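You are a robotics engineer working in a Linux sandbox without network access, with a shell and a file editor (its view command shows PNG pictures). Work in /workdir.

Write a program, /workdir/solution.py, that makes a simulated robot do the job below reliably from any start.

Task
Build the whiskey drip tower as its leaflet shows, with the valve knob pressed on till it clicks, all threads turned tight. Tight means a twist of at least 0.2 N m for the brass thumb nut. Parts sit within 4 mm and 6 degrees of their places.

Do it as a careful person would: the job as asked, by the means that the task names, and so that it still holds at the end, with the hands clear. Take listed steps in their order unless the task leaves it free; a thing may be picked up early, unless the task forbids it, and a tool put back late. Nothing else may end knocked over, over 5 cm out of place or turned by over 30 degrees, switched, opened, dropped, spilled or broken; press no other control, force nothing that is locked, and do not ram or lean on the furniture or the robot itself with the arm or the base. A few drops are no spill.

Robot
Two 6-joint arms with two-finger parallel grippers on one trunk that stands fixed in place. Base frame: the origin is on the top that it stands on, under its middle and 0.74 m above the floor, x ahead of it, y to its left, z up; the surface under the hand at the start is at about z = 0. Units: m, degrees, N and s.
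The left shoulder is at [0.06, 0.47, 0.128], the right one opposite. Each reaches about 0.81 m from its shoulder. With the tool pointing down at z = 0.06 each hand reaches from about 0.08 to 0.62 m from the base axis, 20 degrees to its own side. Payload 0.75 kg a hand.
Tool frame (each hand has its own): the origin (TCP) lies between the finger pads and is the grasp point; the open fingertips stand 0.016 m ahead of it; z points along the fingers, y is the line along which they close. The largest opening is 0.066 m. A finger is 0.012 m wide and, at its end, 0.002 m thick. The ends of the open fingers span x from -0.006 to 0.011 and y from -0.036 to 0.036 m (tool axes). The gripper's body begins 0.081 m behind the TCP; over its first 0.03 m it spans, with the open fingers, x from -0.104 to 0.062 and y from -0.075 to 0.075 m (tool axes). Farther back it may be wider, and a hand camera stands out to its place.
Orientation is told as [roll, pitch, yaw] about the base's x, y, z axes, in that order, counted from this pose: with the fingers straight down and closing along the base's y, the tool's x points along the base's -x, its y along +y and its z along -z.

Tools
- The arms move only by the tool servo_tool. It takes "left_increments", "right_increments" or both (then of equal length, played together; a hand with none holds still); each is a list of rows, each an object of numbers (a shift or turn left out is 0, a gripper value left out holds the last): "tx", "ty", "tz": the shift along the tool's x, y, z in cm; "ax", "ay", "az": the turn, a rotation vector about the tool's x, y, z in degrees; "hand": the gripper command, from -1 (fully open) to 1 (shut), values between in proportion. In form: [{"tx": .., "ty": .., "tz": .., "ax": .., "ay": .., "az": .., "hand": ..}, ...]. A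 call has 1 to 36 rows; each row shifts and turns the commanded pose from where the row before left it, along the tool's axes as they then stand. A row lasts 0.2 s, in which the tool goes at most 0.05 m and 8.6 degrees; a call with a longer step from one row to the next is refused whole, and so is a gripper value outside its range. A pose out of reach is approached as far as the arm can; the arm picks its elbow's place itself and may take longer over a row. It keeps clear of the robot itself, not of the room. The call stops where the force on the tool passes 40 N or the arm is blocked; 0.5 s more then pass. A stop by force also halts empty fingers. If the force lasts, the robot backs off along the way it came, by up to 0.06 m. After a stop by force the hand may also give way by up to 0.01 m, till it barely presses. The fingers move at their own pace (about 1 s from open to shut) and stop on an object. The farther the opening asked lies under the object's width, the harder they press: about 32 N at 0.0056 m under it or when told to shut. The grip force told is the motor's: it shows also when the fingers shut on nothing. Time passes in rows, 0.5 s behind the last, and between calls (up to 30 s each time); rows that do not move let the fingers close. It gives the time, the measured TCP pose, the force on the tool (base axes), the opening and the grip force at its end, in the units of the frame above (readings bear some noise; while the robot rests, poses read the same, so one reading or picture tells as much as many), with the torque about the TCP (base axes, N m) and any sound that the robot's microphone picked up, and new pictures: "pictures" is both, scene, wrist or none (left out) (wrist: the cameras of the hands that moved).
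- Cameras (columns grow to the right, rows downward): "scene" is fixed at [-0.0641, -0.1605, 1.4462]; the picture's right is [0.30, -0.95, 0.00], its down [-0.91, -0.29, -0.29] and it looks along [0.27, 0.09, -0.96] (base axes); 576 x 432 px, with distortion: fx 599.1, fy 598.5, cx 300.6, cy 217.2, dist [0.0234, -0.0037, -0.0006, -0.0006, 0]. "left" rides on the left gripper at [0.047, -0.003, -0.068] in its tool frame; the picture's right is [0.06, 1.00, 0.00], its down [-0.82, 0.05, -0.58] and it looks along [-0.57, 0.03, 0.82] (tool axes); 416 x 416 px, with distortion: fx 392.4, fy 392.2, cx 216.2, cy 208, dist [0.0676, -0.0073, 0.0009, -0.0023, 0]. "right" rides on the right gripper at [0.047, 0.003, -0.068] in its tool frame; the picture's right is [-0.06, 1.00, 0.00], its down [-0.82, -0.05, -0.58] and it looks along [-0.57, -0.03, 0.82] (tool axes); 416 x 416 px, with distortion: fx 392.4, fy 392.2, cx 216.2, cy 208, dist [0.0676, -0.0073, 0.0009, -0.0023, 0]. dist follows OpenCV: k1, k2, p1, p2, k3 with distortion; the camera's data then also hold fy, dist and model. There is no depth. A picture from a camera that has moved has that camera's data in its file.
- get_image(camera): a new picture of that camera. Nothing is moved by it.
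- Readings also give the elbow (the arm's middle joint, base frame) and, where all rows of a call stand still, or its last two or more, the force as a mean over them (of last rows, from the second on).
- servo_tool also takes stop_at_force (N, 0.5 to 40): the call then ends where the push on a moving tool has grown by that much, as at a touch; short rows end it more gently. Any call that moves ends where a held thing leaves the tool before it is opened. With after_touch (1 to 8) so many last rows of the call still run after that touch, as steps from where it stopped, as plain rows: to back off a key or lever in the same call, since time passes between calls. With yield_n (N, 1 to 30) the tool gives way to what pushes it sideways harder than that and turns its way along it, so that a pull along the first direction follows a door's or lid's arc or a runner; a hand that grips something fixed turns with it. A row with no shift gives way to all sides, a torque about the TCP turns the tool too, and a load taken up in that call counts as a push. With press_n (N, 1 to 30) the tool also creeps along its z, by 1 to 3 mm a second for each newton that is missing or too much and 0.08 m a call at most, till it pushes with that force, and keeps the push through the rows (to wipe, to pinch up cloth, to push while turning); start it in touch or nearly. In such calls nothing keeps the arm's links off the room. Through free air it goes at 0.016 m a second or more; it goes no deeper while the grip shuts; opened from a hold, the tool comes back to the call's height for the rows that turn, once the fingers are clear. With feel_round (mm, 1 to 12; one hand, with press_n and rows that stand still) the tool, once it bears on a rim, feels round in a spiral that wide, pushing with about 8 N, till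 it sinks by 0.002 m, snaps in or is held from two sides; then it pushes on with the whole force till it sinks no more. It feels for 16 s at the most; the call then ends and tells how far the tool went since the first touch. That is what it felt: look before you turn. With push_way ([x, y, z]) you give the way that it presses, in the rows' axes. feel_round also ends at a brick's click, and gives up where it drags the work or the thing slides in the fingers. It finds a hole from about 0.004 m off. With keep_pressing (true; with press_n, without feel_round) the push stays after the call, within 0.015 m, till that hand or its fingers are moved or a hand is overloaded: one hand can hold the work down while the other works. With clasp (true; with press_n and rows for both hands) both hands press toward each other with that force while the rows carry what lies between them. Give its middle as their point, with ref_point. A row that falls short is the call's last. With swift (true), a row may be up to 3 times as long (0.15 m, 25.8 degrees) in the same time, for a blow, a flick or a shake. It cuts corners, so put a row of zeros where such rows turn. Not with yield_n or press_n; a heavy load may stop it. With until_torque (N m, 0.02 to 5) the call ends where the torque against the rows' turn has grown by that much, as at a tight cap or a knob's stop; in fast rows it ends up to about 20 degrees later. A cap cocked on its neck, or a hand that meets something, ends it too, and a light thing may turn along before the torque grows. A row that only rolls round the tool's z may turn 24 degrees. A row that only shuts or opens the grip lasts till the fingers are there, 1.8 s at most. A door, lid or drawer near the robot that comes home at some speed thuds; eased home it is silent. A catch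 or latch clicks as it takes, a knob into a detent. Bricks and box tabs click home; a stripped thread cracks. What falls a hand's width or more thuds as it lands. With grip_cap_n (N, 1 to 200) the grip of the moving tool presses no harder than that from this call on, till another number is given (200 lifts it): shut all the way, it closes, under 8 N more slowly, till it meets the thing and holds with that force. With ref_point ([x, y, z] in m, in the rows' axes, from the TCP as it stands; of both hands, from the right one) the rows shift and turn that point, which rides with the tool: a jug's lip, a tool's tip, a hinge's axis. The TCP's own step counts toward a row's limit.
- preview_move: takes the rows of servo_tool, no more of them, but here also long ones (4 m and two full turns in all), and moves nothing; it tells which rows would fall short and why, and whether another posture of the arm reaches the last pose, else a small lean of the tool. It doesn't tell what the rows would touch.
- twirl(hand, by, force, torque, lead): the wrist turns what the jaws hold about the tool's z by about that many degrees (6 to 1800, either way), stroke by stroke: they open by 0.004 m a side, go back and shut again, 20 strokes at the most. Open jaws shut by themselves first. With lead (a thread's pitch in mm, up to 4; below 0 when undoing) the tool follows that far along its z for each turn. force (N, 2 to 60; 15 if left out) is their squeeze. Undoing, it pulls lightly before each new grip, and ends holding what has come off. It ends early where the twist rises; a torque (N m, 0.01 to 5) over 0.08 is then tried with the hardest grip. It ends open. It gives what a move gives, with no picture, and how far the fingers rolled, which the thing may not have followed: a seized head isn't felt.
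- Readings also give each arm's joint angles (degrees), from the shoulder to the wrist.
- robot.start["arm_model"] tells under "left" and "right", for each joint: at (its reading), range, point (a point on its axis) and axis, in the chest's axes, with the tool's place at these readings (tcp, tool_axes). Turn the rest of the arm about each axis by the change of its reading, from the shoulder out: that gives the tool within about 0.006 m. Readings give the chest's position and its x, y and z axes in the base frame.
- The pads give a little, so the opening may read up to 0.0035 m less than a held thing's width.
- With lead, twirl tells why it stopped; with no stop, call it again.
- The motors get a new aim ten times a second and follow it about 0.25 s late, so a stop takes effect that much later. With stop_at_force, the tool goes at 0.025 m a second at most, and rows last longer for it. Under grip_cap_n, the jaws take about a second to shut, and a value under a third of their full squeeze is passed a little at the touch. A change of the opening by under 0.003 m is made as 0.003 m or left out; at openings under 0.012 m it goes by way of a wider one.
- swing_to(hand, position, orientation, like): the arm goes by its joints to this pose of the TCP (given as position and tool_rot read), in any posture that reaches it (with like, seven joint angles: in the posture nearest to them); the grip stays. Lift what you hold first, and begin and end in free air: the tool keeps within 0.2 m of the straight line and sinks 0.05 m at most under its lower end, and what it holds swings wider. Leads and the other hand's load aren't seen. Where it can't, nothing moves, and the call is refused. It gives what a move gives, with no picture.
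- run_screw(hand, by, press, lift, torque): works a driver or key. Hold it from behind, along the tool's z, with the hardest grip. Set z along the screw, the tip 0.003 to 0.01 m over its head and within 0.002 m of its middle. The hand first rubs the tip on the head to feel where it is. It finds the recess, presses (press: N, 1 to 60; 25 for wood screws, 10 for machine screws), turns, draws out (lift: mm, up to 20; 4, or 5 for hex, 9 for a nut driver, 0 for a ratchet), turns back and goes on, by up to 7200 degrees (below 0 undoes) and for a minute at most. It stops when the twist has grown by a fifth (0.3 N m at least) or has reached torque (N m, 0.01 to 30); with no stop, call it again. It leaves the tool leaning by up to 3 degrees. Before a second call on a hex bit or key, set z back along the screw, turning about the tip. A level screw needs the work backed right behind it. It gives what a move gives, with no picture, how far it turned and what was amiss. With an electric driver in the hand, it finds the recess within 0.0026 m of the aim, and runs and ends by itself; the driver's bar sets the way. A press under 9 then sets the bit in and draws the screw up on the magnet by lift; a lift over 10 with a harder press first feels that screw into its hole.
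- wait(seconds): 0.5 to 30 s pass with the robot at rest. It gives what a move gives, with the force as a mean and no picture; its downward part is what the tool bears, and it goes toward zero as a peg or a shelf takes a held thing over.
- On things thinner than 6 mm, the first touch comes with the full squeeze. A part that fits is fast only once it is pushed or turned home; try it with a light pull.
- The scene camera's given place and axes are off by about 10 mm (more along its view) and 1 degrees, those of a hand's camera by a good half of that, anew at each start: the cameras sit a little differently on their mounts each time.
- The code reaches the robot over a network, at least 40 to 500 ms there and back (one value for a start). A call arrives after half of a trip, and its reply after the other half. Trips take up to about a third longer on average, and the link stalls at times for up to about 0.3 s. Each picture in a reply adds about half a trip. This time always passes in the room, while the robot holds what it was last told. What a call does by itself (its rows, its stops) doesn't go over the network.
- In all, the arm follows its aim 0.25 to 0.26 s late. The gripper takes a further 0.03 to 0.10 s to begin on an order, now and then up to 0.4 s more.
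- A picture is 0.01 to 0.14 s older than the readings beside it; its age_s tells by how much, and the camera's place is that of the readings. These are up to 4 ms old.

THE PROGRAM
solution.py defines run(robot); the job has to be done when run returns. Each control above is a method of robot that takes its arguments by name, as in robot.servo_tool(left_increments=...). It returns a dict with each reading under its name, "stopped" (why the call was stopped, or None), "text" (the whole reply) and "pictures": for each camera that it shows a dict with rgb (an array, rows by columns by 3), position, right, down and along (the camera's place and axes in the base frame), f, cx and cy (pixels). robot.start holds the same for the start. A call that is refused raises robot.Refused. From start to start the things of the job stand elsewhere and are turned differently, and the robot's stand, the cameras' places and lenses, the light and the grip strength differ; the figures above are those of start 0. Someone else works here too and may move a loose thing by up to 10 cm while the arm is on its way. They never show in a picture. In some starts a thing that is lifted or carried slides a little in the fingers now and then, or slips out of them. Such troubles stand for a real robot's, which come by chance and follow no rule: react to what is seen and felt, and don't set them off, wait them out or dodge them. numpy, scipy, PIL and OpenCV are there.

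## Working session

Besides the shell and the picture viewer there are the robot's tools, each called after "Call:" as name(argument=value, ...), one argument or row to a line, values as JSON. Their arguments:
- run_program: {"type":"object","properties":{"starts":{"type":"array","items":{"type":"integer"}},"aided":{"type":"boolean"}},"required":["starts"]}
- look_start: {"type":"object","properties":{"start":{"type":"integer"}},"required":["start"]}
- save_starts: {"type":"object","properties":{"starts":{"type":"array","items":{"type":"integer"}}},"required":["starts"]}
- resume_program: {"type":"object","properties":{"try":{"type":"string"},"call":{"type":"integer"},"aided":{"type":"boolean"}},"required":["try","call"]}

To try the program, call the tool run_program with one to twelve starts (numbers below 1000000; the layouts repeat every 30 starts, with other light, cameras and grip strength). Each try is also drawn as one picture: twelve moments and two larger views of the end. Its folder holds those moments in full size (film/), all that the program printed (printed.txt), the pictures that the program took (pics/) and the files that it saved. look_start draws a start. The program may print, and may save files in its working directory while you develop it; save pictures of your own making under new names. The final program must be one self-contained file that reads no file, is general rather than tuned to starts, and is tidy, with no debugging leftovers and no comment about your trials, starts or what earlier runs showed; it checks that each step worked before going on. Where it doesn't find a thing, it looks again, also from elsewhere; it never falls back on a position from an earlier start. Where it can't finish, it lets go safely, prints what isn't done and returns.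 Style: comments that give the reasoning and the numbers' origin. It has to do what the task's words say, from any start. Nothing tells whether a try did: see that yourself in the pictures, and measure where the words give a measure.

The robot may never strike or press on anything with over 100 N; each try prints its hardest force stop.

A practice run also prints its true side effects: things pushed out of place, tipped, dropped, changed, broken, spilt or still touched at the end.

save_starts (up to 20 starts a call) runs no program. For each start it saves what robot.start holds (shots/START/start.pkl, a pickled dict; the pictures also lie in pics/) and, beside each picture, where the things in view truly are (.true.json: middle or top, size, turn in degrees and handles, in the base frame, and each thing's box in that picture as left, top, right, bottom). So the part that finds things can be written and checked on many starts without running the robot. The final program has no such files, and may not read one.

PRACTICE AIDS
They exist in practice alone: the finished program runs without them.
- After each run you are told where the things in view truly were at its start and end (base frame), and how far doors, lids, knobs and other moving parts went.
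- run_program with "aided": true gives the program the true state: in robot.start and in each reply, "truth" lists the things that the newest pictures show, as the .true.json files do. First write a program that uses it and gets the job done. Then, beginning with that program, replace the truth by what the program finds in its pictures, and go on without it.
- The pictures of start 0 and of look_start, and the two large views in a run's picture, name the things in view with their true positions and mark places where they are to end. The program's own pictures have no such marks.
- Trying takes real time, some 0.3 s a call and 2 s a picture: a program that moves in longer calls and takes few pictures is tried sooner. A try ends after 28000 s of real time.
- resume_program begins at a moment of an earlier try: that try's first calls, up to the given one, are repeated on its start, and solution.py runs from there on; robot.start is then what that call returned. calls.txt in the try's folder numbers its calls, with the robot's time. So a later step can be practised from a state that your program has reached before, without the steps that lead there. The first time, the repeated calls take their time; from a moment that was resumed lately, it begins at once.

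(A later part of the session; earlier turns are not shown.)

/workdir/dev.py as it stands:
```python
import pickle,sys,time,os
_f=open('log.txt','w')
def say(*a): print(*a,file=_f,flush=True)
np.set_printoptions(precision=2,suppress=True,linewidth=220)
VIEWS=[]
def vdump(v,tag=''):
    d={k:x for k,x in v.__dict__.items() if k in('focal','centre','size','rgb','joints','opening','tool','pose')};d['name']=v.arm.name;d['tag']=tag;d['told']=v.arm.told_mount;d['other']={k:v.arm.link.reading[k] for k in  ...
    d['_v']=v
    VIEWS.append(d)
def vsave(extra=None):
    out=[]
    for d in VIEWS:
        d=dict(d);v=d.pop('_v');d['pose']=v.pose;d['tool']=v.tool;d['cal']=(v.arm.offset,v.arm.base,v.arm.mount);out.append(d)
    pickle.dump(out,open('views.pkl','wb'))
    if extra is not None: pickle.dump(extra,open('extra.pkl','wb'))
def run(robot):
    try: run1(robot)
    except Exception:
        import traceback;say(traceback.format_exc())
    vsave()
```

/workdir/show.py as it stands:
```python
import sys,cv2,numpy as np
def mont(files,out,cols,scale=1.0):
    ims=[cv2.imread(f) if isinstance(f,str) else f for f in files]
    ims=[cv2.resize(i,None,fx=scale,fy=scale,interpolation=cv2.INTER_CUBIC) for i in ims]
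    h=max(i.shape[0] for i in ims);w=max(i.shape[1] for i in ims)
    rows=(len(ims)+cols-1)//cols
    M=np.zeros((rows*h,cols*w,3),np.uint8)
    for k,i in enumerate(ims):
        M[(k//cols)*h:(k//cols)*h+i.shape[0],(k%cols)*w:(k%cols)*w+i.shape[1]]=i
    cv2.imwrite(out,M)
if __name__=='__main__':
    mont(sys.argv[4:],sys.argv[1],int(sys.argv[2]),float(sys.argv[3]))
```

Call:
run_program(
  starts=[7,6,20,13,22,26],
)

```text
start 7: the program ran to its end; ended at 247 s after 111 calls; force stops 0; side effects: none; picture: runs/014_start7/film.png
truly, at the start (base frame, m): tower foot middle [0.369, 0.011, 0.125], turned -87.0 degrees; catch flask middle [0.259, -0.189, 0.042], turned 158.0 degrees; short copper spacer middle [0.218, 0.176, 0.052], turned -94.0 degrees; long black spacer middle [0.27, 0.198, 0.062], turned -94.0 degrees; short copper spacer middle [0.221, 0.226, 0.052], turned -94.0 degrees; long black spacer middle [0.273, 0.248, 0.062], turned -94.0 degrees; short copper spacer middle [0.225, 0.276, 0.052], turned -94.0 degrees; long black spacer middle [0.277, 0.298, 0.062], turned -94.0 degrees; walnut tower deck middle [0.413, 0.354, 0.024], turned -94.0 degrees; walnut tower deck middle [0.403, 0.203, 0.024], turned -94.0 degrees; clear spice jar middle [0.518, -0.324, 0.043], turned -97.0 degrees; stem filter middle [0.349, -0.131, 0.047], turned 177.0 degrees; spice basket middle [0.533, -0.407, 0.036], turned -26.0 degrees; drip spreader middle [0.109, -0.337, 0.008], turned -162.0 degrees; amber whiskey tank middle [0.226, -0.011, 0.041], turned -83.0 degrees; valve rod middle [0.49, -0.27, 0.057], turned -90.0 degrees
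truly, at the end (base frame, m): tower foot middle [0.369, 0.011, 0.125], turned -87.0 degrees; catch flask middle [0.259, -0.189, 0.042], turned 158.0 degrees; short copper spacer middle [0.218, 0.176, 0.052], turned -94.0 degrees; long black spacer middle [0.27, 0.198, 0.062], turned -94.0 degrees; short copper spacer middle [0.221, 0.226, 0.052], turned -94.0 degrees; long black spacer middle [0.273, 0.248, 0.062], turned -94.0 degrees; short copper spacer middle [0.225, 0.276, 0.052], turned -94.0 degrees; long black spacer middle [0.277, 0.298, 0.062], turned -94.0 degrees; walnut tower deck middle [0.413, 0.354, 0.024], turned -94.0 degrees; walnut tower deck middle [0.403, 0.203, 0.024], turned -94.0 degrees; clear spice jar middle [0.518, -0.324, 0.043], turned -97.0 degrees; stem filter middle [0.349, -0.131, 0.047], turned 177.0 degrees; spice basket middle [0.533, -0.407, 0.036], turned -26.0 degrees; drip spreader middle [0.109, -0.337, 0.008], turned -162.0 degrees; amber whiskey tank middle [0.226, -0.011, 0.041], turned -83.0 degrees; valve rod middle [0.49, -0.27, 0.057], turned -90.0 degrees

start 6: the program ran to its end; ended at 228 s after 110 calls; force stops 0; side effects: none; picture: runs/014_start6/film.png
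truly, at the start (base frame, m): tower foot middle [0.411, 0.016, 0.125], turned -77.0 degrees; catch flask middle [0.2, 0.033, 0.034], turned 88.0 degrees; short copper spacer middle [0.269, 0.194, 0.052], turned -90.0 degrees; long black spacer middle [0.319, 0.219, 0.062], turned -90.0 degrees; short copper spacer middle [0.269, 0.244, 0.052], turned -90.0 degrees; long black spacer middle [0.319, 0.269, 0.062], turned -90.0 degrees; short copper spacer middle [0.269, 0.294, 0.052], turned -90.0 degrees; long black spacer middle [0.319, 0.319, 0.062], turned -90.0 degrees; walnut tower deck middle [0.451, 0.386, 0.024], turned -90.0 degrees; walnut tower deck middle [0.451, 0.234, 0.024], turned -90.0 degrees; clear spice jar middle [0.297, -0.439, 0.035], turned -88.0 degrees; stem filter middle [0.553, -0.272, 0.045], turned -108.0 degrees; spice basket middle [0.259, -0.065, 0.028], turned 50.0 degrees; drip spreader middle [0.286, -0.309, 0.016], turned -42.0 degrees; amber whiskey tank middle [0.502, -0.335, 0.037], turned -155.0 degrees; valve rod middle [0.49, -0.27, 0.057], turned -90.0 degrees
truly, at the end (base frame, m): tower foot middle [0.411, 0.016, 0.125], turned -77.0 degrees; catch flask middle [0.2, 0.033, 0.034], turned 88.0 degrees; short copper spacer middle [0.269, 0.194, 0.052], turned -90.0 degrees; long black spacer middle [0.319, 0.219, 0.062], turned -90.0 degrees; short copper spacer middle [0.269, 0.244, 0.052], turned -90.0 degrees; long black spacer middle [0.319, 0.269, 0.062], turned -90.0 degrees; short copper spacer middle [0.269, 0.294, 0.052], turned -90.0 degrees; long black spacer middle [0.319, 0.319, 0.062], turned -90.0 degrees; walnut tower deck middle [0.451, 0.386, 0.024], turned -90.0 degrees; walnut tower deck middle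 [0.451, 0.234, 0.024], turned -90.0 degrees; clear spice jar middle [0.297, -0.439, 0.035], turned -88.0 degrees; stem filter middle [0.553, -0.272, 0.045], turned -108.0 degrees; spice basket middle [0.259, -0.065, 0.028], turned 50.0 degrees; drip spreader middle [0.286, -0.309, 0.016], turned -42.0 degrees; amber whiskey tank middle [0.502, -0.335, 0.037], turned -155.0 degrees; valve rod middle [0.49, -0.27, 0.057], turned -90.0 degrees

start 20: the program ran to its end; ended at 231 s after 112 calls; force stops 0; side effects: none; picture: runs/014_start20/film.png
truly, at the start (base frame, m): tower foot middle [0.401, 0.005, 0.125], turned -85.0 degrees; catch flask middle [0.373, -0.4, 0.042], turned 76.0 degrees; short copper spacer middle [0.275, 0.175, 0.052], turned -90.0 degrees; long black spacer middle [0.325, 0.2, 0.062], turned -90.0 degrees; short copper spacer middle [0.275, 0.225, 0.052], turned -90.0 degrees; long black spacer middle [0.325, 0.25, 0.062], turned -90.0 degrees; short copper spacer middle [0.275, 0.275, 0.052], turned -90.0 degrees; long black spacer middle [0.325, 0.3, 0.062], turned -90.0 degrees; walnut tower deck middle [0.458, 0.366, 0.024], turned -90.0 degrees; walnut tower deck middle [0.458, 0.214, 0.024], turned -90.0 degrees; clear spice jar middle [0.566, -0.249, 0.032], turned 15.0 degrees; stem filter middle [0.196, -0.055, 0.039], turned 5.0 degrees; spice basket middle [0.325, -0.181, 0.036], turned 1.0 degrees; drip spreader middle [0.29, -0.486, 0.008], turned -20.0 degrees; amber whiskey tank middle [0.13, -0.27, 0.041], turned 160.0 degrees; valve rod middle [0.49, -0.27, 0.057], turned -90.0 degrees
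truly, at the end (base frame, m): tower foot middle [0.401, 0.005, 0.125], turned -85.0 degrees; catch flask middle [0.373, -0.4, 0.042], turned 76.0 degrees; short copper spacer middle [0.275, 0.175, 0.052], turned -90.0 degrees; long black spacer middle [0.325, 0.2, 0.062], turned -90.0 degrees; short copper spacer middle [0.275, 0.225, 0.052], turned -90.0 degrees; long black spacer middle [0.325, 0.25, 0.062], turned -90.0 degrees; short copper spacer middle [0.275, 0.275, 0.052], turned -90.0 degrees; long black spacer middle [0.325, 0.3, 0.062], turned -90.0 degrees; walnut tower deck middle [0.458, 0.366, 0.024], turned -90.0 degrees; walnut tower deck middle [0.458, 0.214, 0.024], turned -90.0 degrees; clear spice jar middle [0.566, -0.249, 0.032], turned 15.0 degrees; stem filter middle [0.196, -0.055, 0.039], turned 5.0 degrees; spice basket middle [0.325, -0.181, 0.036], turned 1.0 degrees; drip spreader middle [0.29, -0.486, 0.008], turned -20.0 degrees; amber whiskey tank middle [0.13, -0.27, 0.041], turned 160.0 degrees; valve rod middle [0.49, -0.27, 0.057], turned -90.0 degrees

start 13: the program ran to its end; ended at 212 s after 111 calls; force stops 0; side effects: none; picture: runs/014_start13/film.png
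truly, at the start (base frame, m): tower foot middle [0.238, 0.003, 0.125], turned 79.0 degrees; catch flask middle [0.413, -0.337, 0.042], turned -120.0 degrees; short copper spacer middle [0.275, 0.175, 0.052], turned -90.0 degrees; long black spacer middle [0.325, 0.2, 0.062], turned -90.0 degrees; short copper spacer middle [0.275, 0.225, 0.052], turned -90.0 degrees; long black spacer middle [0.325, 0.25, 0.062], turned -90.0 degrees; short copper spacer middle [0.275, 0.275, 0.052], turned -90.0 degrees; long black spacer middle [0.325, 0.3, 0.062], turned -90.0 degrees; walnut tower deck middle [0.457, 0.366, 0.024], turned -90.0 degrees; walnut tower deck middle [0.457, 0.214, 0.024], turned -90.0 degrees; clear spice jar middle [0.423, 0.027, 0.035], turned -8.0 degrees; spice basket middle [0.249, -0.438, 0.033], turned -156.0 degrees; amber whiskey tank middle [0.599, -0.437, 0.041], turned -10.0 degrees; valve rod middle [0.49, -0.27, 0.057], turned -90.0 degrees; tank lid middle [0.55, -0.306, 0.015], turned -117.0 degrees; brass thumb nut middle [0.156, 0.276, 0.008], turned -25.0 degrees
truly, at the end (base frame, m): tower foot middle [0.238, 0.003, 0.125], turned 79.0 degrees; catch flask middle [0.413, -0.337, 0.042], turned -120.0 degrees; short copper spacer middle [0.275, 0.175, 0.052], turned -90.0 degrees; long black spacer middle [0.325, 0.2, 0.062], turned -90.0 degrees; short copper spacer middle [0.275, 0.225, 0.052], turned -90.0 degrees; long black spacer middle [0.325, 0.25, 0.062], turned -90.0 degrees; short copper spacer middle [0.275, 0.275, 0.052], turned -90.0 degrees; long black spacer middle [0.325, 0.3, 0.062], turned -90.0 degrees; walnut tower deck middle [0.457, 0.366, 0.024], turned -90.0 degrees; walnut tower deck middle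 [0.457, 0.214, 0.024], turned -90.0 degrees; clear spice jar middle [0.423, 0.027, 0.035], turned -8.0 degrees; stem filter middle [0.322, -0.178, 0.047], turned -43.0 degrees; spice basket middle [0.249, -0.438, 0.033], turned -156.0 degrees; drip spreader middle [0.399, -0.473, 0.008], turned -131.0 degrees; amber whiskey tank middle [0.599, -0.437, 0.041], turned -10.0 degrees; valve rod middle [0.49, -0.27, 0.057], turned -90.0 degrees

start 22: the program ran to its end; ended at 198 s after 112 calls; force stops 0; side effects: none; picture: runs/014_start22/film.png
truly, at the start (base frame, m): tower foot middle [0.244, -0.003, 0.125], turned 1.0 degrees; catch flask middle [0.207, -0.159, 0.042], turned 147.0 degrees; short copper spacer middle [0.225, 0.175, 0.052], turned -90.0 degrees; long black spacer middle [0.275, 0.2, 0.062], turned -90.0 degrees; short copper spacer middle [0.225, 0.225, 0.052], turned -90.0 degrees; long black spacer middle [0.275, 0.25, 0.062], turned -90.0 degrees; short copper spacer middle [0.225, 0.275, 0.052], turned -90.0 degrees; long black spacer middle [0.275, 0.3, 0.062], turned -90.0 degrees; walnut tower deck middle [0.408, 0.366, 0.024], turned -90.0 degrees; walnut tower deck middle [0.408, 0.214, 0.024], turned -90.0 degrees; clear spice jar middle [0.309, -0.411, 0.043], turned -101.0 degrees; stem filter middle [0.504, -0.281, 0.044], turned 81.0 degrees; spice basket middle [0.387, -0.147, 0.036], turned -72.0 degrees; drip spreader middle [0.173, -0.382, 0.013], turned -96.0 degrees; amber whiskey tank middle [0.594, -0.328, 0.041], turned 111.0 degrees; valve rod middle [0.44, -0.27, 0.057], turned -90.0 degrees
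truly, at the end (base frame, m): tower foot middle [0.244, -0.003, 0.125], turned 1.0 degrees; catch flask middle [0.207, -0.159, 0.042], turned 147.0 degrees; short copper spacer middle [0.225, 0.175, 0.052], turned -90.0 degrees; long black spacer middle [0.275, 0.2, 0.062], turned -90.0 degrees; short copper spacer middle [0.225, 0.225, 0.052], turned -90.0 degrees; long black spacer middle [0.275, 0.25, 0.062], turned -90.0 degrees; short copper spacer middle [0.225, 0.275, 0.052], turned -90.0 degrees; long black spacer middle [0.275, 0.3, 0.062], turned -90.0 degrees; walnut tower deck middle [0.408, 0.366, 0.024], turned -90.0 degrees; walnut tower deck middle [0.408, 0.214, 0.024], turned -90.0 degrees; clear spice jar middle [0.309, -0.411, 0.043], turned -101.0 degrees; stem filter middle [0.504, -0.281, 0.044], turned 81.0 degrees; spice basket middle [0.387, -0.147, 0.036], turned -72.0 degrees; drip spreader middle [0.173, -0.382, 0.013], turned -96.0 degrees; amber whiskey tank middle [0.594, -0.328, 0.041], turned 111.0 degrees; valve rod middle [0.44, -0.27, 0.057], turned -90.0 degrees

start 26: the program ran to its end; ended at 215 s after 111 calls; force stops 0; side effects: none; picture: runs/014_start26/film.png
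truly, at the start (base frame, m): tower foot middle [0.355, 0.018, 0.125], turned -102.0 degrees; catch flask middle [0.217, -0.243, 0.038], turned -141.0 degrees; short copper spacer middle [0.275, 0.175, 0.052], turned -90.0 degrees; long black spacer middle [0.325, 0.2, 0.062], turned -90.0 degrees; short copper spacer middle [0.275, 0.225, 0.052], turned -90.0 degrees; long black spacer middle [0.325, 0.25, 0.062], turned -90.0 degrees; short copper spacer middle [0.275, 0.275, 0.052], turned -90.0 degrees; long black spacer middle [0.325, 0.3, 0.062], turned -90.0 degrees; walnut tower deck middle [0.458, 0.366, 0.024], turned -90.0 degrees; walnut tower deck middle [0.458, 0.214, 0.024], turned -90.0 degrees; clear spice jar middle [0.173, 0.037, 0.035], turned -10.0 degrees; stem filter middle [0.347, -0.237, 0.047], turned 74.0 degrees; spice basket middle [0.499, -0.038, 0.028], turned -19.0 degrees; drip spreader middle [0.19, -0.391, 0.008], turned 177.0 degrees; amber whiskey tank middle [0.16, -0.054, 0.041], turned 155.0 degrees; valve rod middle [0.49, -0.27, 0.057], turned -90.0 degrees
truly, at the end (base frame, m): tower foot middle [0.355, 0.018, 0.125], turned -102.0 degrees; catch flask middle [0.217, -0.243, 0.038], turned -141.0 degrees; short copper spacer middle [0.275, 0.175, 0.052], turned -90.0 degrees; long black spacer middle [0.325, 0.2, 0.062], turned -90.0 degrees; short copper spacer middle [0.275, 0.225, 0.052], turned -90.0 degrees; long black spacer middle [0.325, 0.25, 0.062], turned -90.0 degrees; short copper spacer middle [0.275, 0.275, 0.052], turned -90.0 degrees; long black spacer middle [0.325, 0.3, 0.062], turned -90.0 degrees; walnut tower deck middle [0.458, 0.366, 0.024], turned -90.0 degrees; walnut tower deck middle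 [0.458, 0.214, 0.024], turned -90.0 degrees; clear spice jar middle [0.173, 0.037, 0.035], turned -10.0 degrees; stem filter middle [0.347, -0.237, 0.047], turned 74.0 degrees; spice basket middle [0.499, -0.038, 0.028], turned -19.0 degrees; drip spreader middle [0.19, -0.391, 0.008], turned 177.0 degrees; amber whiskey tank middle [0.16, -0.054, 0.041], turned 155.0 degrees; valve rod middle [0.49, -0.27, 0.057], turned -90.0 degrees
```

```bash
cd /workdir; for d in $(ls -d runs/*| tail -6); do echo $d; tail -4 $d/log.txt; done
```

```text
runs/014_start13
  File "solution.py", line 646, in travel
    raise Trouble("the %s arm met something on its way: %s" % (arm.name, stopped))
<run_path>.Trouble: the right arm met something on its way: stopped in row 4 (right hand): the arm was blocked; the commanded pose is now the measured one

runs/014_start20
slab [391.11   0.49  18.  ] 14 32 230.9 3.437401799
cal 20 0.10525712677256216 9.39970605
left [ 0.55 -0.18  0.13 -2.48  0.05  0.38] [4.97 0.71 5.44] [-1.15 -1.51 -0.57] [ 0.16  0.06 -0.05]
right [ 0.21 -0.38  0.69  0.09 -1.3   2.76] [-0.26  5.2   1.67] [1.15 1.51 1.17] [-0.12  0.16  0.02]
runs/014_start22
slab [235.72   6.21  18.  ] 14 32 198.3 3.792450829
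cal 20 0.11005424710991418 9.387972975
left [ 0.02  0.52  0.33  0.22  0.59 -2.74] [-0.34  5.75 15.73] [ 1.19 -0.51  0.79] [-0.04 -0.67 -0.  ]
right [ 0.38  0.29  0.05 -1.69  0.48  4.9 ] [ 6.45 -5.3  12.47] [-1.19  0.51  0.73] [-0.15 -0.35  0.04]
runs/014_start26
slab [356.51  28.81  18.  ] 14 32 214.7 3.848142142
cal 18 0.10061851683987322 10.89983388
left [-0.5   0.26  0.58  2.21 -1.11 -0.18] [ 2.13  4.39 15.11] [ 1.39  0.1  -0.18] [-0.07 -0.63  0.05]
right [-0.07  0.23  0.28 -0.35 -0.78  2.72] [-3.49 -5.89  3.02] [-1.39 -0.1   0.32] [-0.01 -0.34 -0.01]
runs/014_start6
slab [388.72  27.67  18.  ] 14 32 227.7 3.444231811
cal 19 0.10171357689344601 10.805669794
left [ 1.03  0.1   0.1  -3.69 -1.   -0.82] [-3.9   1.57 -7.14] [-0.22 -3.06  0.41] [ 0.27 -0.17 -0.09]
right [ 0.93  0.31  0.03 -3.32 -0.73  3.1 ] [ 5.57 -1.82  2.66] [0.22 3.06 0.11] [-0.24 -0.38  0.08]
runs/014_start7
slab [378.3  16.3  18. ] 14 32 247.0 3.741187903
cal 20 0.10907683484765937 10.50774029
left [ 0.14 -0.45 -0.23 -0.58  1.2  -4.65] [-2.95 -7.7   6.89] [-0.72 -0.07 -1.17] [ 0.01  0.47 -0.01]
right [-0.07  0.09  0.14  0.51  0.7  -1.01] [0.54 1.15 4.04] [0.72 0.07 0.63] [-0.13 -0.06 -0.01]
```

```bash
cd /workdir && python3 - <<'E'
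exec(open('off.py').read())
f=[cv2.imread(x) for x in sorted(glob.glob('runs/014_start13/film/*'))[-2:]]
mont(f,'v/a.png',2,1.3)
E
```

```text
(no output)
```

View /workdir/v/a.png

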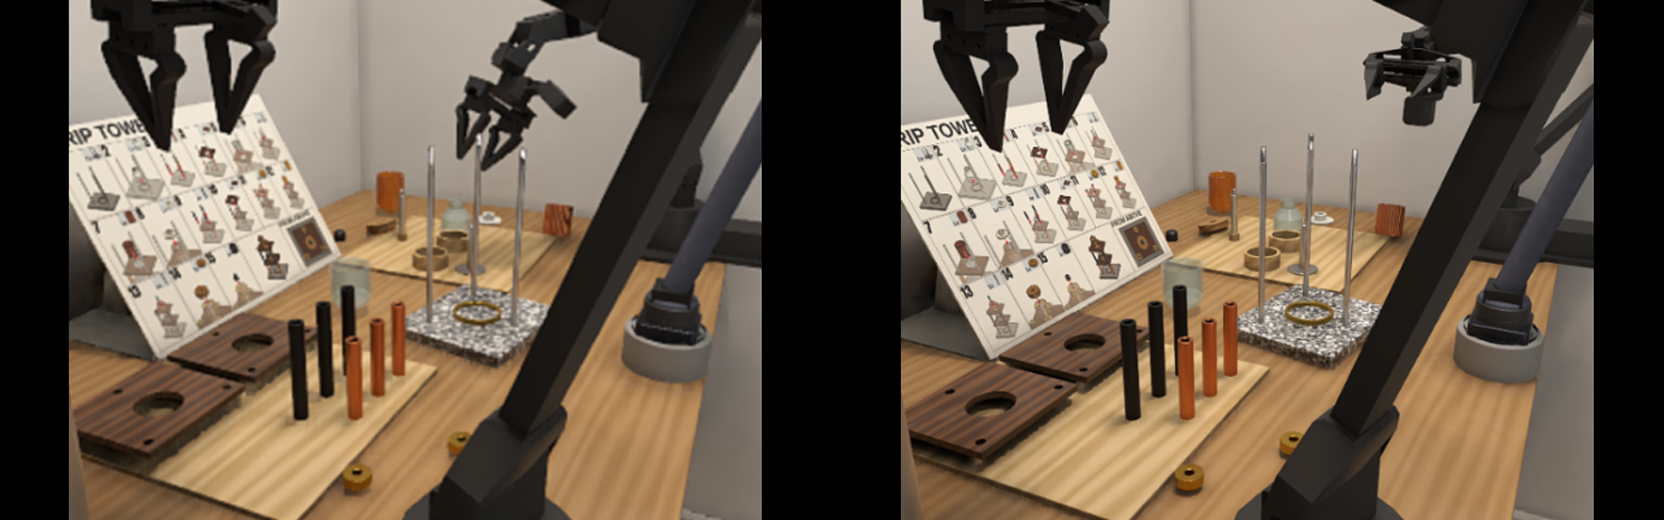

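```bash
cd /workdir; wc -l src/*.py dev.py off.py; cat src/a_base.py src/b_arm.py
```

```text
  116 src/a_base.py
  182 src/b_arm.py
   82 src/c_view.py
  100 src/d_cal.py
  182 src/f_room.py
  131 src/g_shape.py
   27 src/h_parts.py
   61 src/i_fit.py
  114 src/k_survey.py
   20 dev.py
   31 off.py
 1046 total
import functools
import itertools
import math

import cv2
import numpy as np
from scipy import optimize
from scipy.sparse import csgraph
from scipy.spatial.transform import Rotation

MM = 0.001
DEG = math.pi / 180
UP = np.array([0.0, 0.0, 1.0])


class Trouble(Exception):
    """A step went wrong; the caller may look again and have another go."""


class NoWay(Trouble):
    """No free way was found, and nothing has moved."""


# ---------------------------------------------------------------- geometry

def turn(axis, angle):
    """Rotation matrices about coordinate axis 0, 1 or 2, for one angle or an array of them."""
    angle = np.asarray(angle, float)
    i, j = (axis + 1) % 3, (axis + 2) % 3
    matrix = np.zeros(angle.shape + (3, 3))
    matrix[..., axis, axis] = 1
    matrix[..., i, i] = matrix[..., j, j] = np.cos(angle)
    matrix[..., j, i] = np.sin(angle)
    matrix[..., i, j] = -np.sin(angle)
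    return matrix


def frame(position=(0, 0, 0), rotation=np.eye(3)):
    """4 x 4 poses from positions and rotation matrices (both may be stacks)."""
    position, rotation = np.asarray(position, float), np.asarray(rotation, float)
    pose = np.zeros(np.broadcast_shapes(position.shape[:-1], rotation.shape[:-2]) + (4, 4))
    pose[..., :3, :3] = rotation
    pose[..., :3, 3] = position
    pose[..., 3, 3] = 1
    return pose


def turn_pose(yaw):
    return frame(rotation=turn(2, yaw))


def inverse(pose):
    rotation = np.swapaxes(pose[..., :3, :3], -1, -2)
    return frame(-(rotation @ pose[..., :3, 3:])[..., 0], rotation)


def nudge(six):
    """The pose made of a shift (first three numbers) and a rotation vector."""
    return frame(six[:3], cv2.Rodrigues(np.array(six[3:6], float))[0])


def rotation_vector(rotation):
    return Rotation.from_matrix(rotation).as_rotvec()


def carry(pose, points):
    """Points given in a pose's own axes, in the axes that the pose is given in."""
    return np.asarray(points, float) @ np.swapaxes(pose[..., :3, :3], -1, -2) + (
        pose[..., None, :3, 3] if pose.ndim > 2 else pose[:3, 3])


def raised(pose, height):
    return frame((0, 0, height)) @ pose


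def length(vectors):
    return np.linalg.norm(vectors, axis=-1)


def unit(vectors):
    return vectors / np.maximum(length(vectors), 1e-12)[..., None]


def wrap(angle):
    return (angle + math.pi) % (2 * math.pi) - math.pi


def tilt_of(pose):
    return math.acos(np.clip(pose[2, 2], -1, 1))


def yaw_of(pose):
    return math.atan2(pose[1, 0], pose[0, 0])


def leaning(heading, lean):
    """Tool axes with the fingers closing level and leaning from straight down toward `heading`.

    A positive lean has the hand's camera on top, a negative one has it underneath.
    """
    return turn(2, heading) @ turn(1, math.pi - np.asarray(lean)) @ turn(2, math.pi)


def upright_to(axis):
    """The rotation that tips z onto `axis` by the shortest way."""
    axis = unit(np.asarray(axis, float))
    hinge = np.array([-axis[1], axis[0], 0.0])
    hinge = unit(hinge) if length(hinge) > 1e-9 else np.array([1.0, 0.0, 0.0])
    return cv2.Rodrigues(hinge * math.acos(np.clip(axis[2], -1, 1)))[0]


def between(start, end, count):
    """`count` poses on the straight way from `start` (left out) to `end`."""
    share = np.arange(1, count + 1)[:, None] / count
    spin = Rotation.from_rotvec(share * rotation_vector(start[:3, :3].T @ end[:3, :3]))
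    return frame(start[:3, 3] + share * (end[:3, 3] - start[:3, 3]), start[:3, :3] @ spin.as_matrix())


# ---------------------------------------------------------------- the arms

# Link lengths and joint ranges are those of robot.start["arm_model"], unwound to all joints at zero.
UPPER_ARM = np.array([0.05955, 0.0, 0.3])
FOREARM, HAND = 0.3, 0.1997
# The ranges keep some degrees off the stops, off the stretched elbow (11 degrees) and off the
# straight wrist, where the robot's own solver could jump to another posture.
JOINT_LOW = np.array([-170, -95, 26, -165, 14, -171]) * DEG
JOINT_HIGH = np.array([170, 66, 172, 165, 122, 171]) * DEG
# How far a joint's command has to lead before friction lets it follow; a little under the measured
# values, so that a correction falls short rather than hunting.
DEADBAND = np.array([0.08, 0.45, 0.3, 0.12, 0.15, 0.1]) * DEG
OPEN = 0.066


class Arm:
    """One arm: its true kinematics (found by calibration) and its moves in joint space."""

    def __init__(self, link, name):
        self.link, self.name = link, name
        self.side = 1.0 if name == "right" else -1.0
        self.shoulder = np.array([0.06, -0.47 * self.side, 0.128])
        self.offset = np.zeros(6)       # true joint angles less the read ones
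        self.base = np.eye(4)           # small error in the place of the whole arm
        self.told_mount = inverse(self.read_pose()) @ told_camera(link.reading["pictures"][name])
        self.mount = self.told_mount    # the camera's true place in the tool's axes
        self.aim = self.joints          # the joints' command, leaving aside what holds up the arm's weight
        self.opening = OPEN             # the room that the fingers take up
        self.load = None                # the part in the hand
        self.hold = np.eye(4)           # and its pose in the tool's axes

    def chain(self, joints):
        """Elbow, wrist and tool pose of the ideal arm."""
        q = np.moveaxis(np.asarray(joints, float), -1, 0)
        axes = turn(2, self.side * q[0]) @ turn(1, q[1])
        elbow = self.shoulder + axes @ UPPER_ARM
        axes = axes @ turn(1, q[2])
        wrist = elbow + FOREARM * axes[..., 2]
        axes = axes @ turn(2, self.side * q[3]) @ turn(1, q[4]) @ turn(2, self.side * q[5])
        return elbow, wrist, frame(wrist + HAND * axes[..., 2], axes)

    def unchain(self, pose):
        """Joints of the ideal arm for a tool pose, elbow up; NaN where it is out of reach."""
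        reach = pose[..., :3, 3] - HAND * pose[..., :3, 2] - self.shoulder
        upper, crook = length(UPPER_ARM), math.atan2(UPPER_ARM[0], UPPER_ARM[2])
        cosine = ((reach ** 2).sum(-1) - upper ** 2 - FOREARM ** 2) / (2 * upper * FOREARM)
        bend = np.arccos(np.where(abs(cosine) <= 1, cosine, np.nan))
        waist = np.arctan2(reach[..., 1], reach[..., 0])
        lift = (np.arctan2(length(reach[..., :2]), reach[..., 2]) - crook
                - np.arctan2(FOREARM * np.sin(bend), upper + FOREARM * np.cos(bend)))
        rest = np.swapaxes(turn(2, waist) @ turn(1, lift + bend + crook), -1, -2) @ pose[..., :3, :3]
        return np.stack([self.side * waist, lift, bend + crook,
                         self.side * np.arctan2(rest[..., 1, 2], rest[..., 0, 2]),
                         np.arccos(np.clip(rest[..., 2, 2], -1, 1)),
                         self.side * np.arctan2(rest[..., 2, 1], -rest[..., 2, 0])], -1)

    def tool_at(self, joints):
        return self.base @ self.chain(joints + self.offset)[2]

    def joints_for(self, pose):
        return self.unchain(inverse(self.base) @ pose) - self.offset

    @staticmethod
    def in_range(joints, slack=0.0):
        return ((joints > JOINT_LOW - slack) & (joints < JOINT_HIGH + slack)).all(-1)

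    def read_pose(self):
        reading = self.link.reading
        angles = Rotation.from_euler("xyz", reading[self.name + "_tool_rot"], degrees=True)
        return frame(reading[self.name + "_position"], angles.as_matrix() @ np.diag([-1.0, 1.0, -1.0]))

    def finer_joints(self, pose):
        """The pose is told more finely than the joint angles, so take them from it where that agrees."""
        told = np.delete(self.link.reading[self.name + "_joint angles"], 2) * DEG
        joints = self.unchain(pose)
        return joints if (abs(joints - told) < 0.5 * DEG).all() else told

    @property
    def joints(self):
        return self.finer_joints(self.read_pose())

    @property
    def tool(self):
        return self.tool_at(self.joints)

    @property
    def width(self):
        return self.link.reading[self.name + "_grip_width"]

    @property
    def force(self):
        return np.array(self.link.reading[self.name + "_wrist_force"])

    def play(self, aims, **options):
        """Commands joint aims, one a row, counted on from the last aim; tells why it was stopped, if it was."""
        poses = self.chain(np.vstack([self.aim, aims]))[2]
        steps = inverse(poses[:-1]) @ poses[1:]
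        values = np.c_[steps[:, :3, 3] * 100, rotation_vector(steps[:, :3, :3]) / DEG]
        rows = [dict(zip(("tx", "ty", "tz", "ax", "ay", "az"), map(float, row))) for row in values]
        for first in range(0, len(rows), 36):
            reading = self.link.call("servo_tool", **{self.name + "_increments": rows[first:first + 36]}, **options)
            if reading["stopped"]:
                self.aim = self.joints
                return reading["stopped"]
        self.aim = np.array(aims[-1])
        return None

    def led(self, path, here, lead):
        """Aims for waypoints, with each joint led by its deadband in the way that it last moved."""
        aims = []
        for joints in path:
            moving = abs(joints - here) > 0.03 * DEG
            lead = np.where(moving, np.sign(joints - here) * DEADBAND, lead)
            here = np.where(moving, joints, here)
            aims.append(joints + lead)
        return np.array(aims)

    def follow(self, path, **options):
        """Goes through joint waypoints. Any lag beyond the deadband is put down to sag and made up for."""
        here = self.joints
        lead = np.clip(self.aim - here, -DEADBAND, DEADBAND)
        self.aim = here + lead
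        return self.play(self.led(path, here, lead), **options)

    def paced(self, corners, step=0.03, swing=6 * DEG):
        """Waypoints along a polyline in joint space, eased in and out so that the arm does not overshoot."""
        corners = np.vstack([self.joints, corners])
        fine = np.vstack([np.linspace(a, b, 2 + int(abs(b - a).max() / DEG))[1:]
                          for a, b in zip(corners, corners[1:])])
        fine = np.vstack([corners[0], fine])
        poses = self.chain(fine)[2]
        steps = inverse(poses[:-1]) @ poses[1:]
        effort = np.maximum(length(steps[:, :3, 3]) / step, length(rotation_vector(steps[:, :3, :3])) / swing)
        effort = np.r_[0, np.cumsum(np.maximum(effort, abs(np.diff(fine, axis=0)).max(1) / (12 * DEG)) + 1e-9)]
        speeds = np.ones(math.ceil(effort[-1] + 0.9) + (effort[-1] > 1))
        speeds[0] = 0.6
        speeds[-1] = 0.3
        if len(speeds) > 2:
            speeds[-2] = 0.7
        marks = np.cumsum(speeds) / speeds.sum() * effort[-1]
        return np.stack([np.interp(marks, effort, column) for column in fine.T], -1)

    def straight(self, goal, start=None):
        """Joint waypoints that keep the tool on the straight way to a pose."""
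        start = self.tool if start is None else start
        size = max(length(goal[:3, 3] - start[:3, 3]) / 0.01,
                   length(rotation_vector(start[:3, :3].T @ goal[:3, :3])) / (3 * DEG))
        return self.joints_for(between(start, goal, 1 + int(size)))

    def glide(self, goal, step=0.02, **options):
        """Moves the tool straight to a pose."""
        path = self.straight(goal)
        if not self.in_range(path, 3.5 * DEG).all() or abs(np.diff(np.vstack([self.joints, path]), axis=0)).max() > 1:
            raise Trouble("the %s arm cannot follow a straight way" % self.name)
        return self.follow(self.paced(path, step), **options)

    def grip(self, opening, **options):
        """Sets the fingers to an opening; 0 shuts them on whatever lies between."""
        hand = float(np.clip(1 - 2 * opening / OPEN, -1, 1))
        self.link.call("servo_tool", **{self.name + "_increments": [{"hand": hand}]}, **options)
        self.opening = self.width

    def look(self):
        picture = self.link.robot.get_image(camera=self.name)["pictures"][self.name]
        joints = self.finer_joints(told_camera(picture) @ inverse(self.told_mount))
        return View(picture, self, joints)


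class Link:
    """The robot and its latest readings."""

    def __init__(self, robot):
        self.robot, self.reading = robot, robot.start

    def call(self, control, **arguments):
        try:
            self.reading = getattr(self.robot, control)(**arguments)
        except self.robot.Refused as refusal:
            raise Trouble("%s was refused: %s" % (control, refusal))
        return self.reading
```

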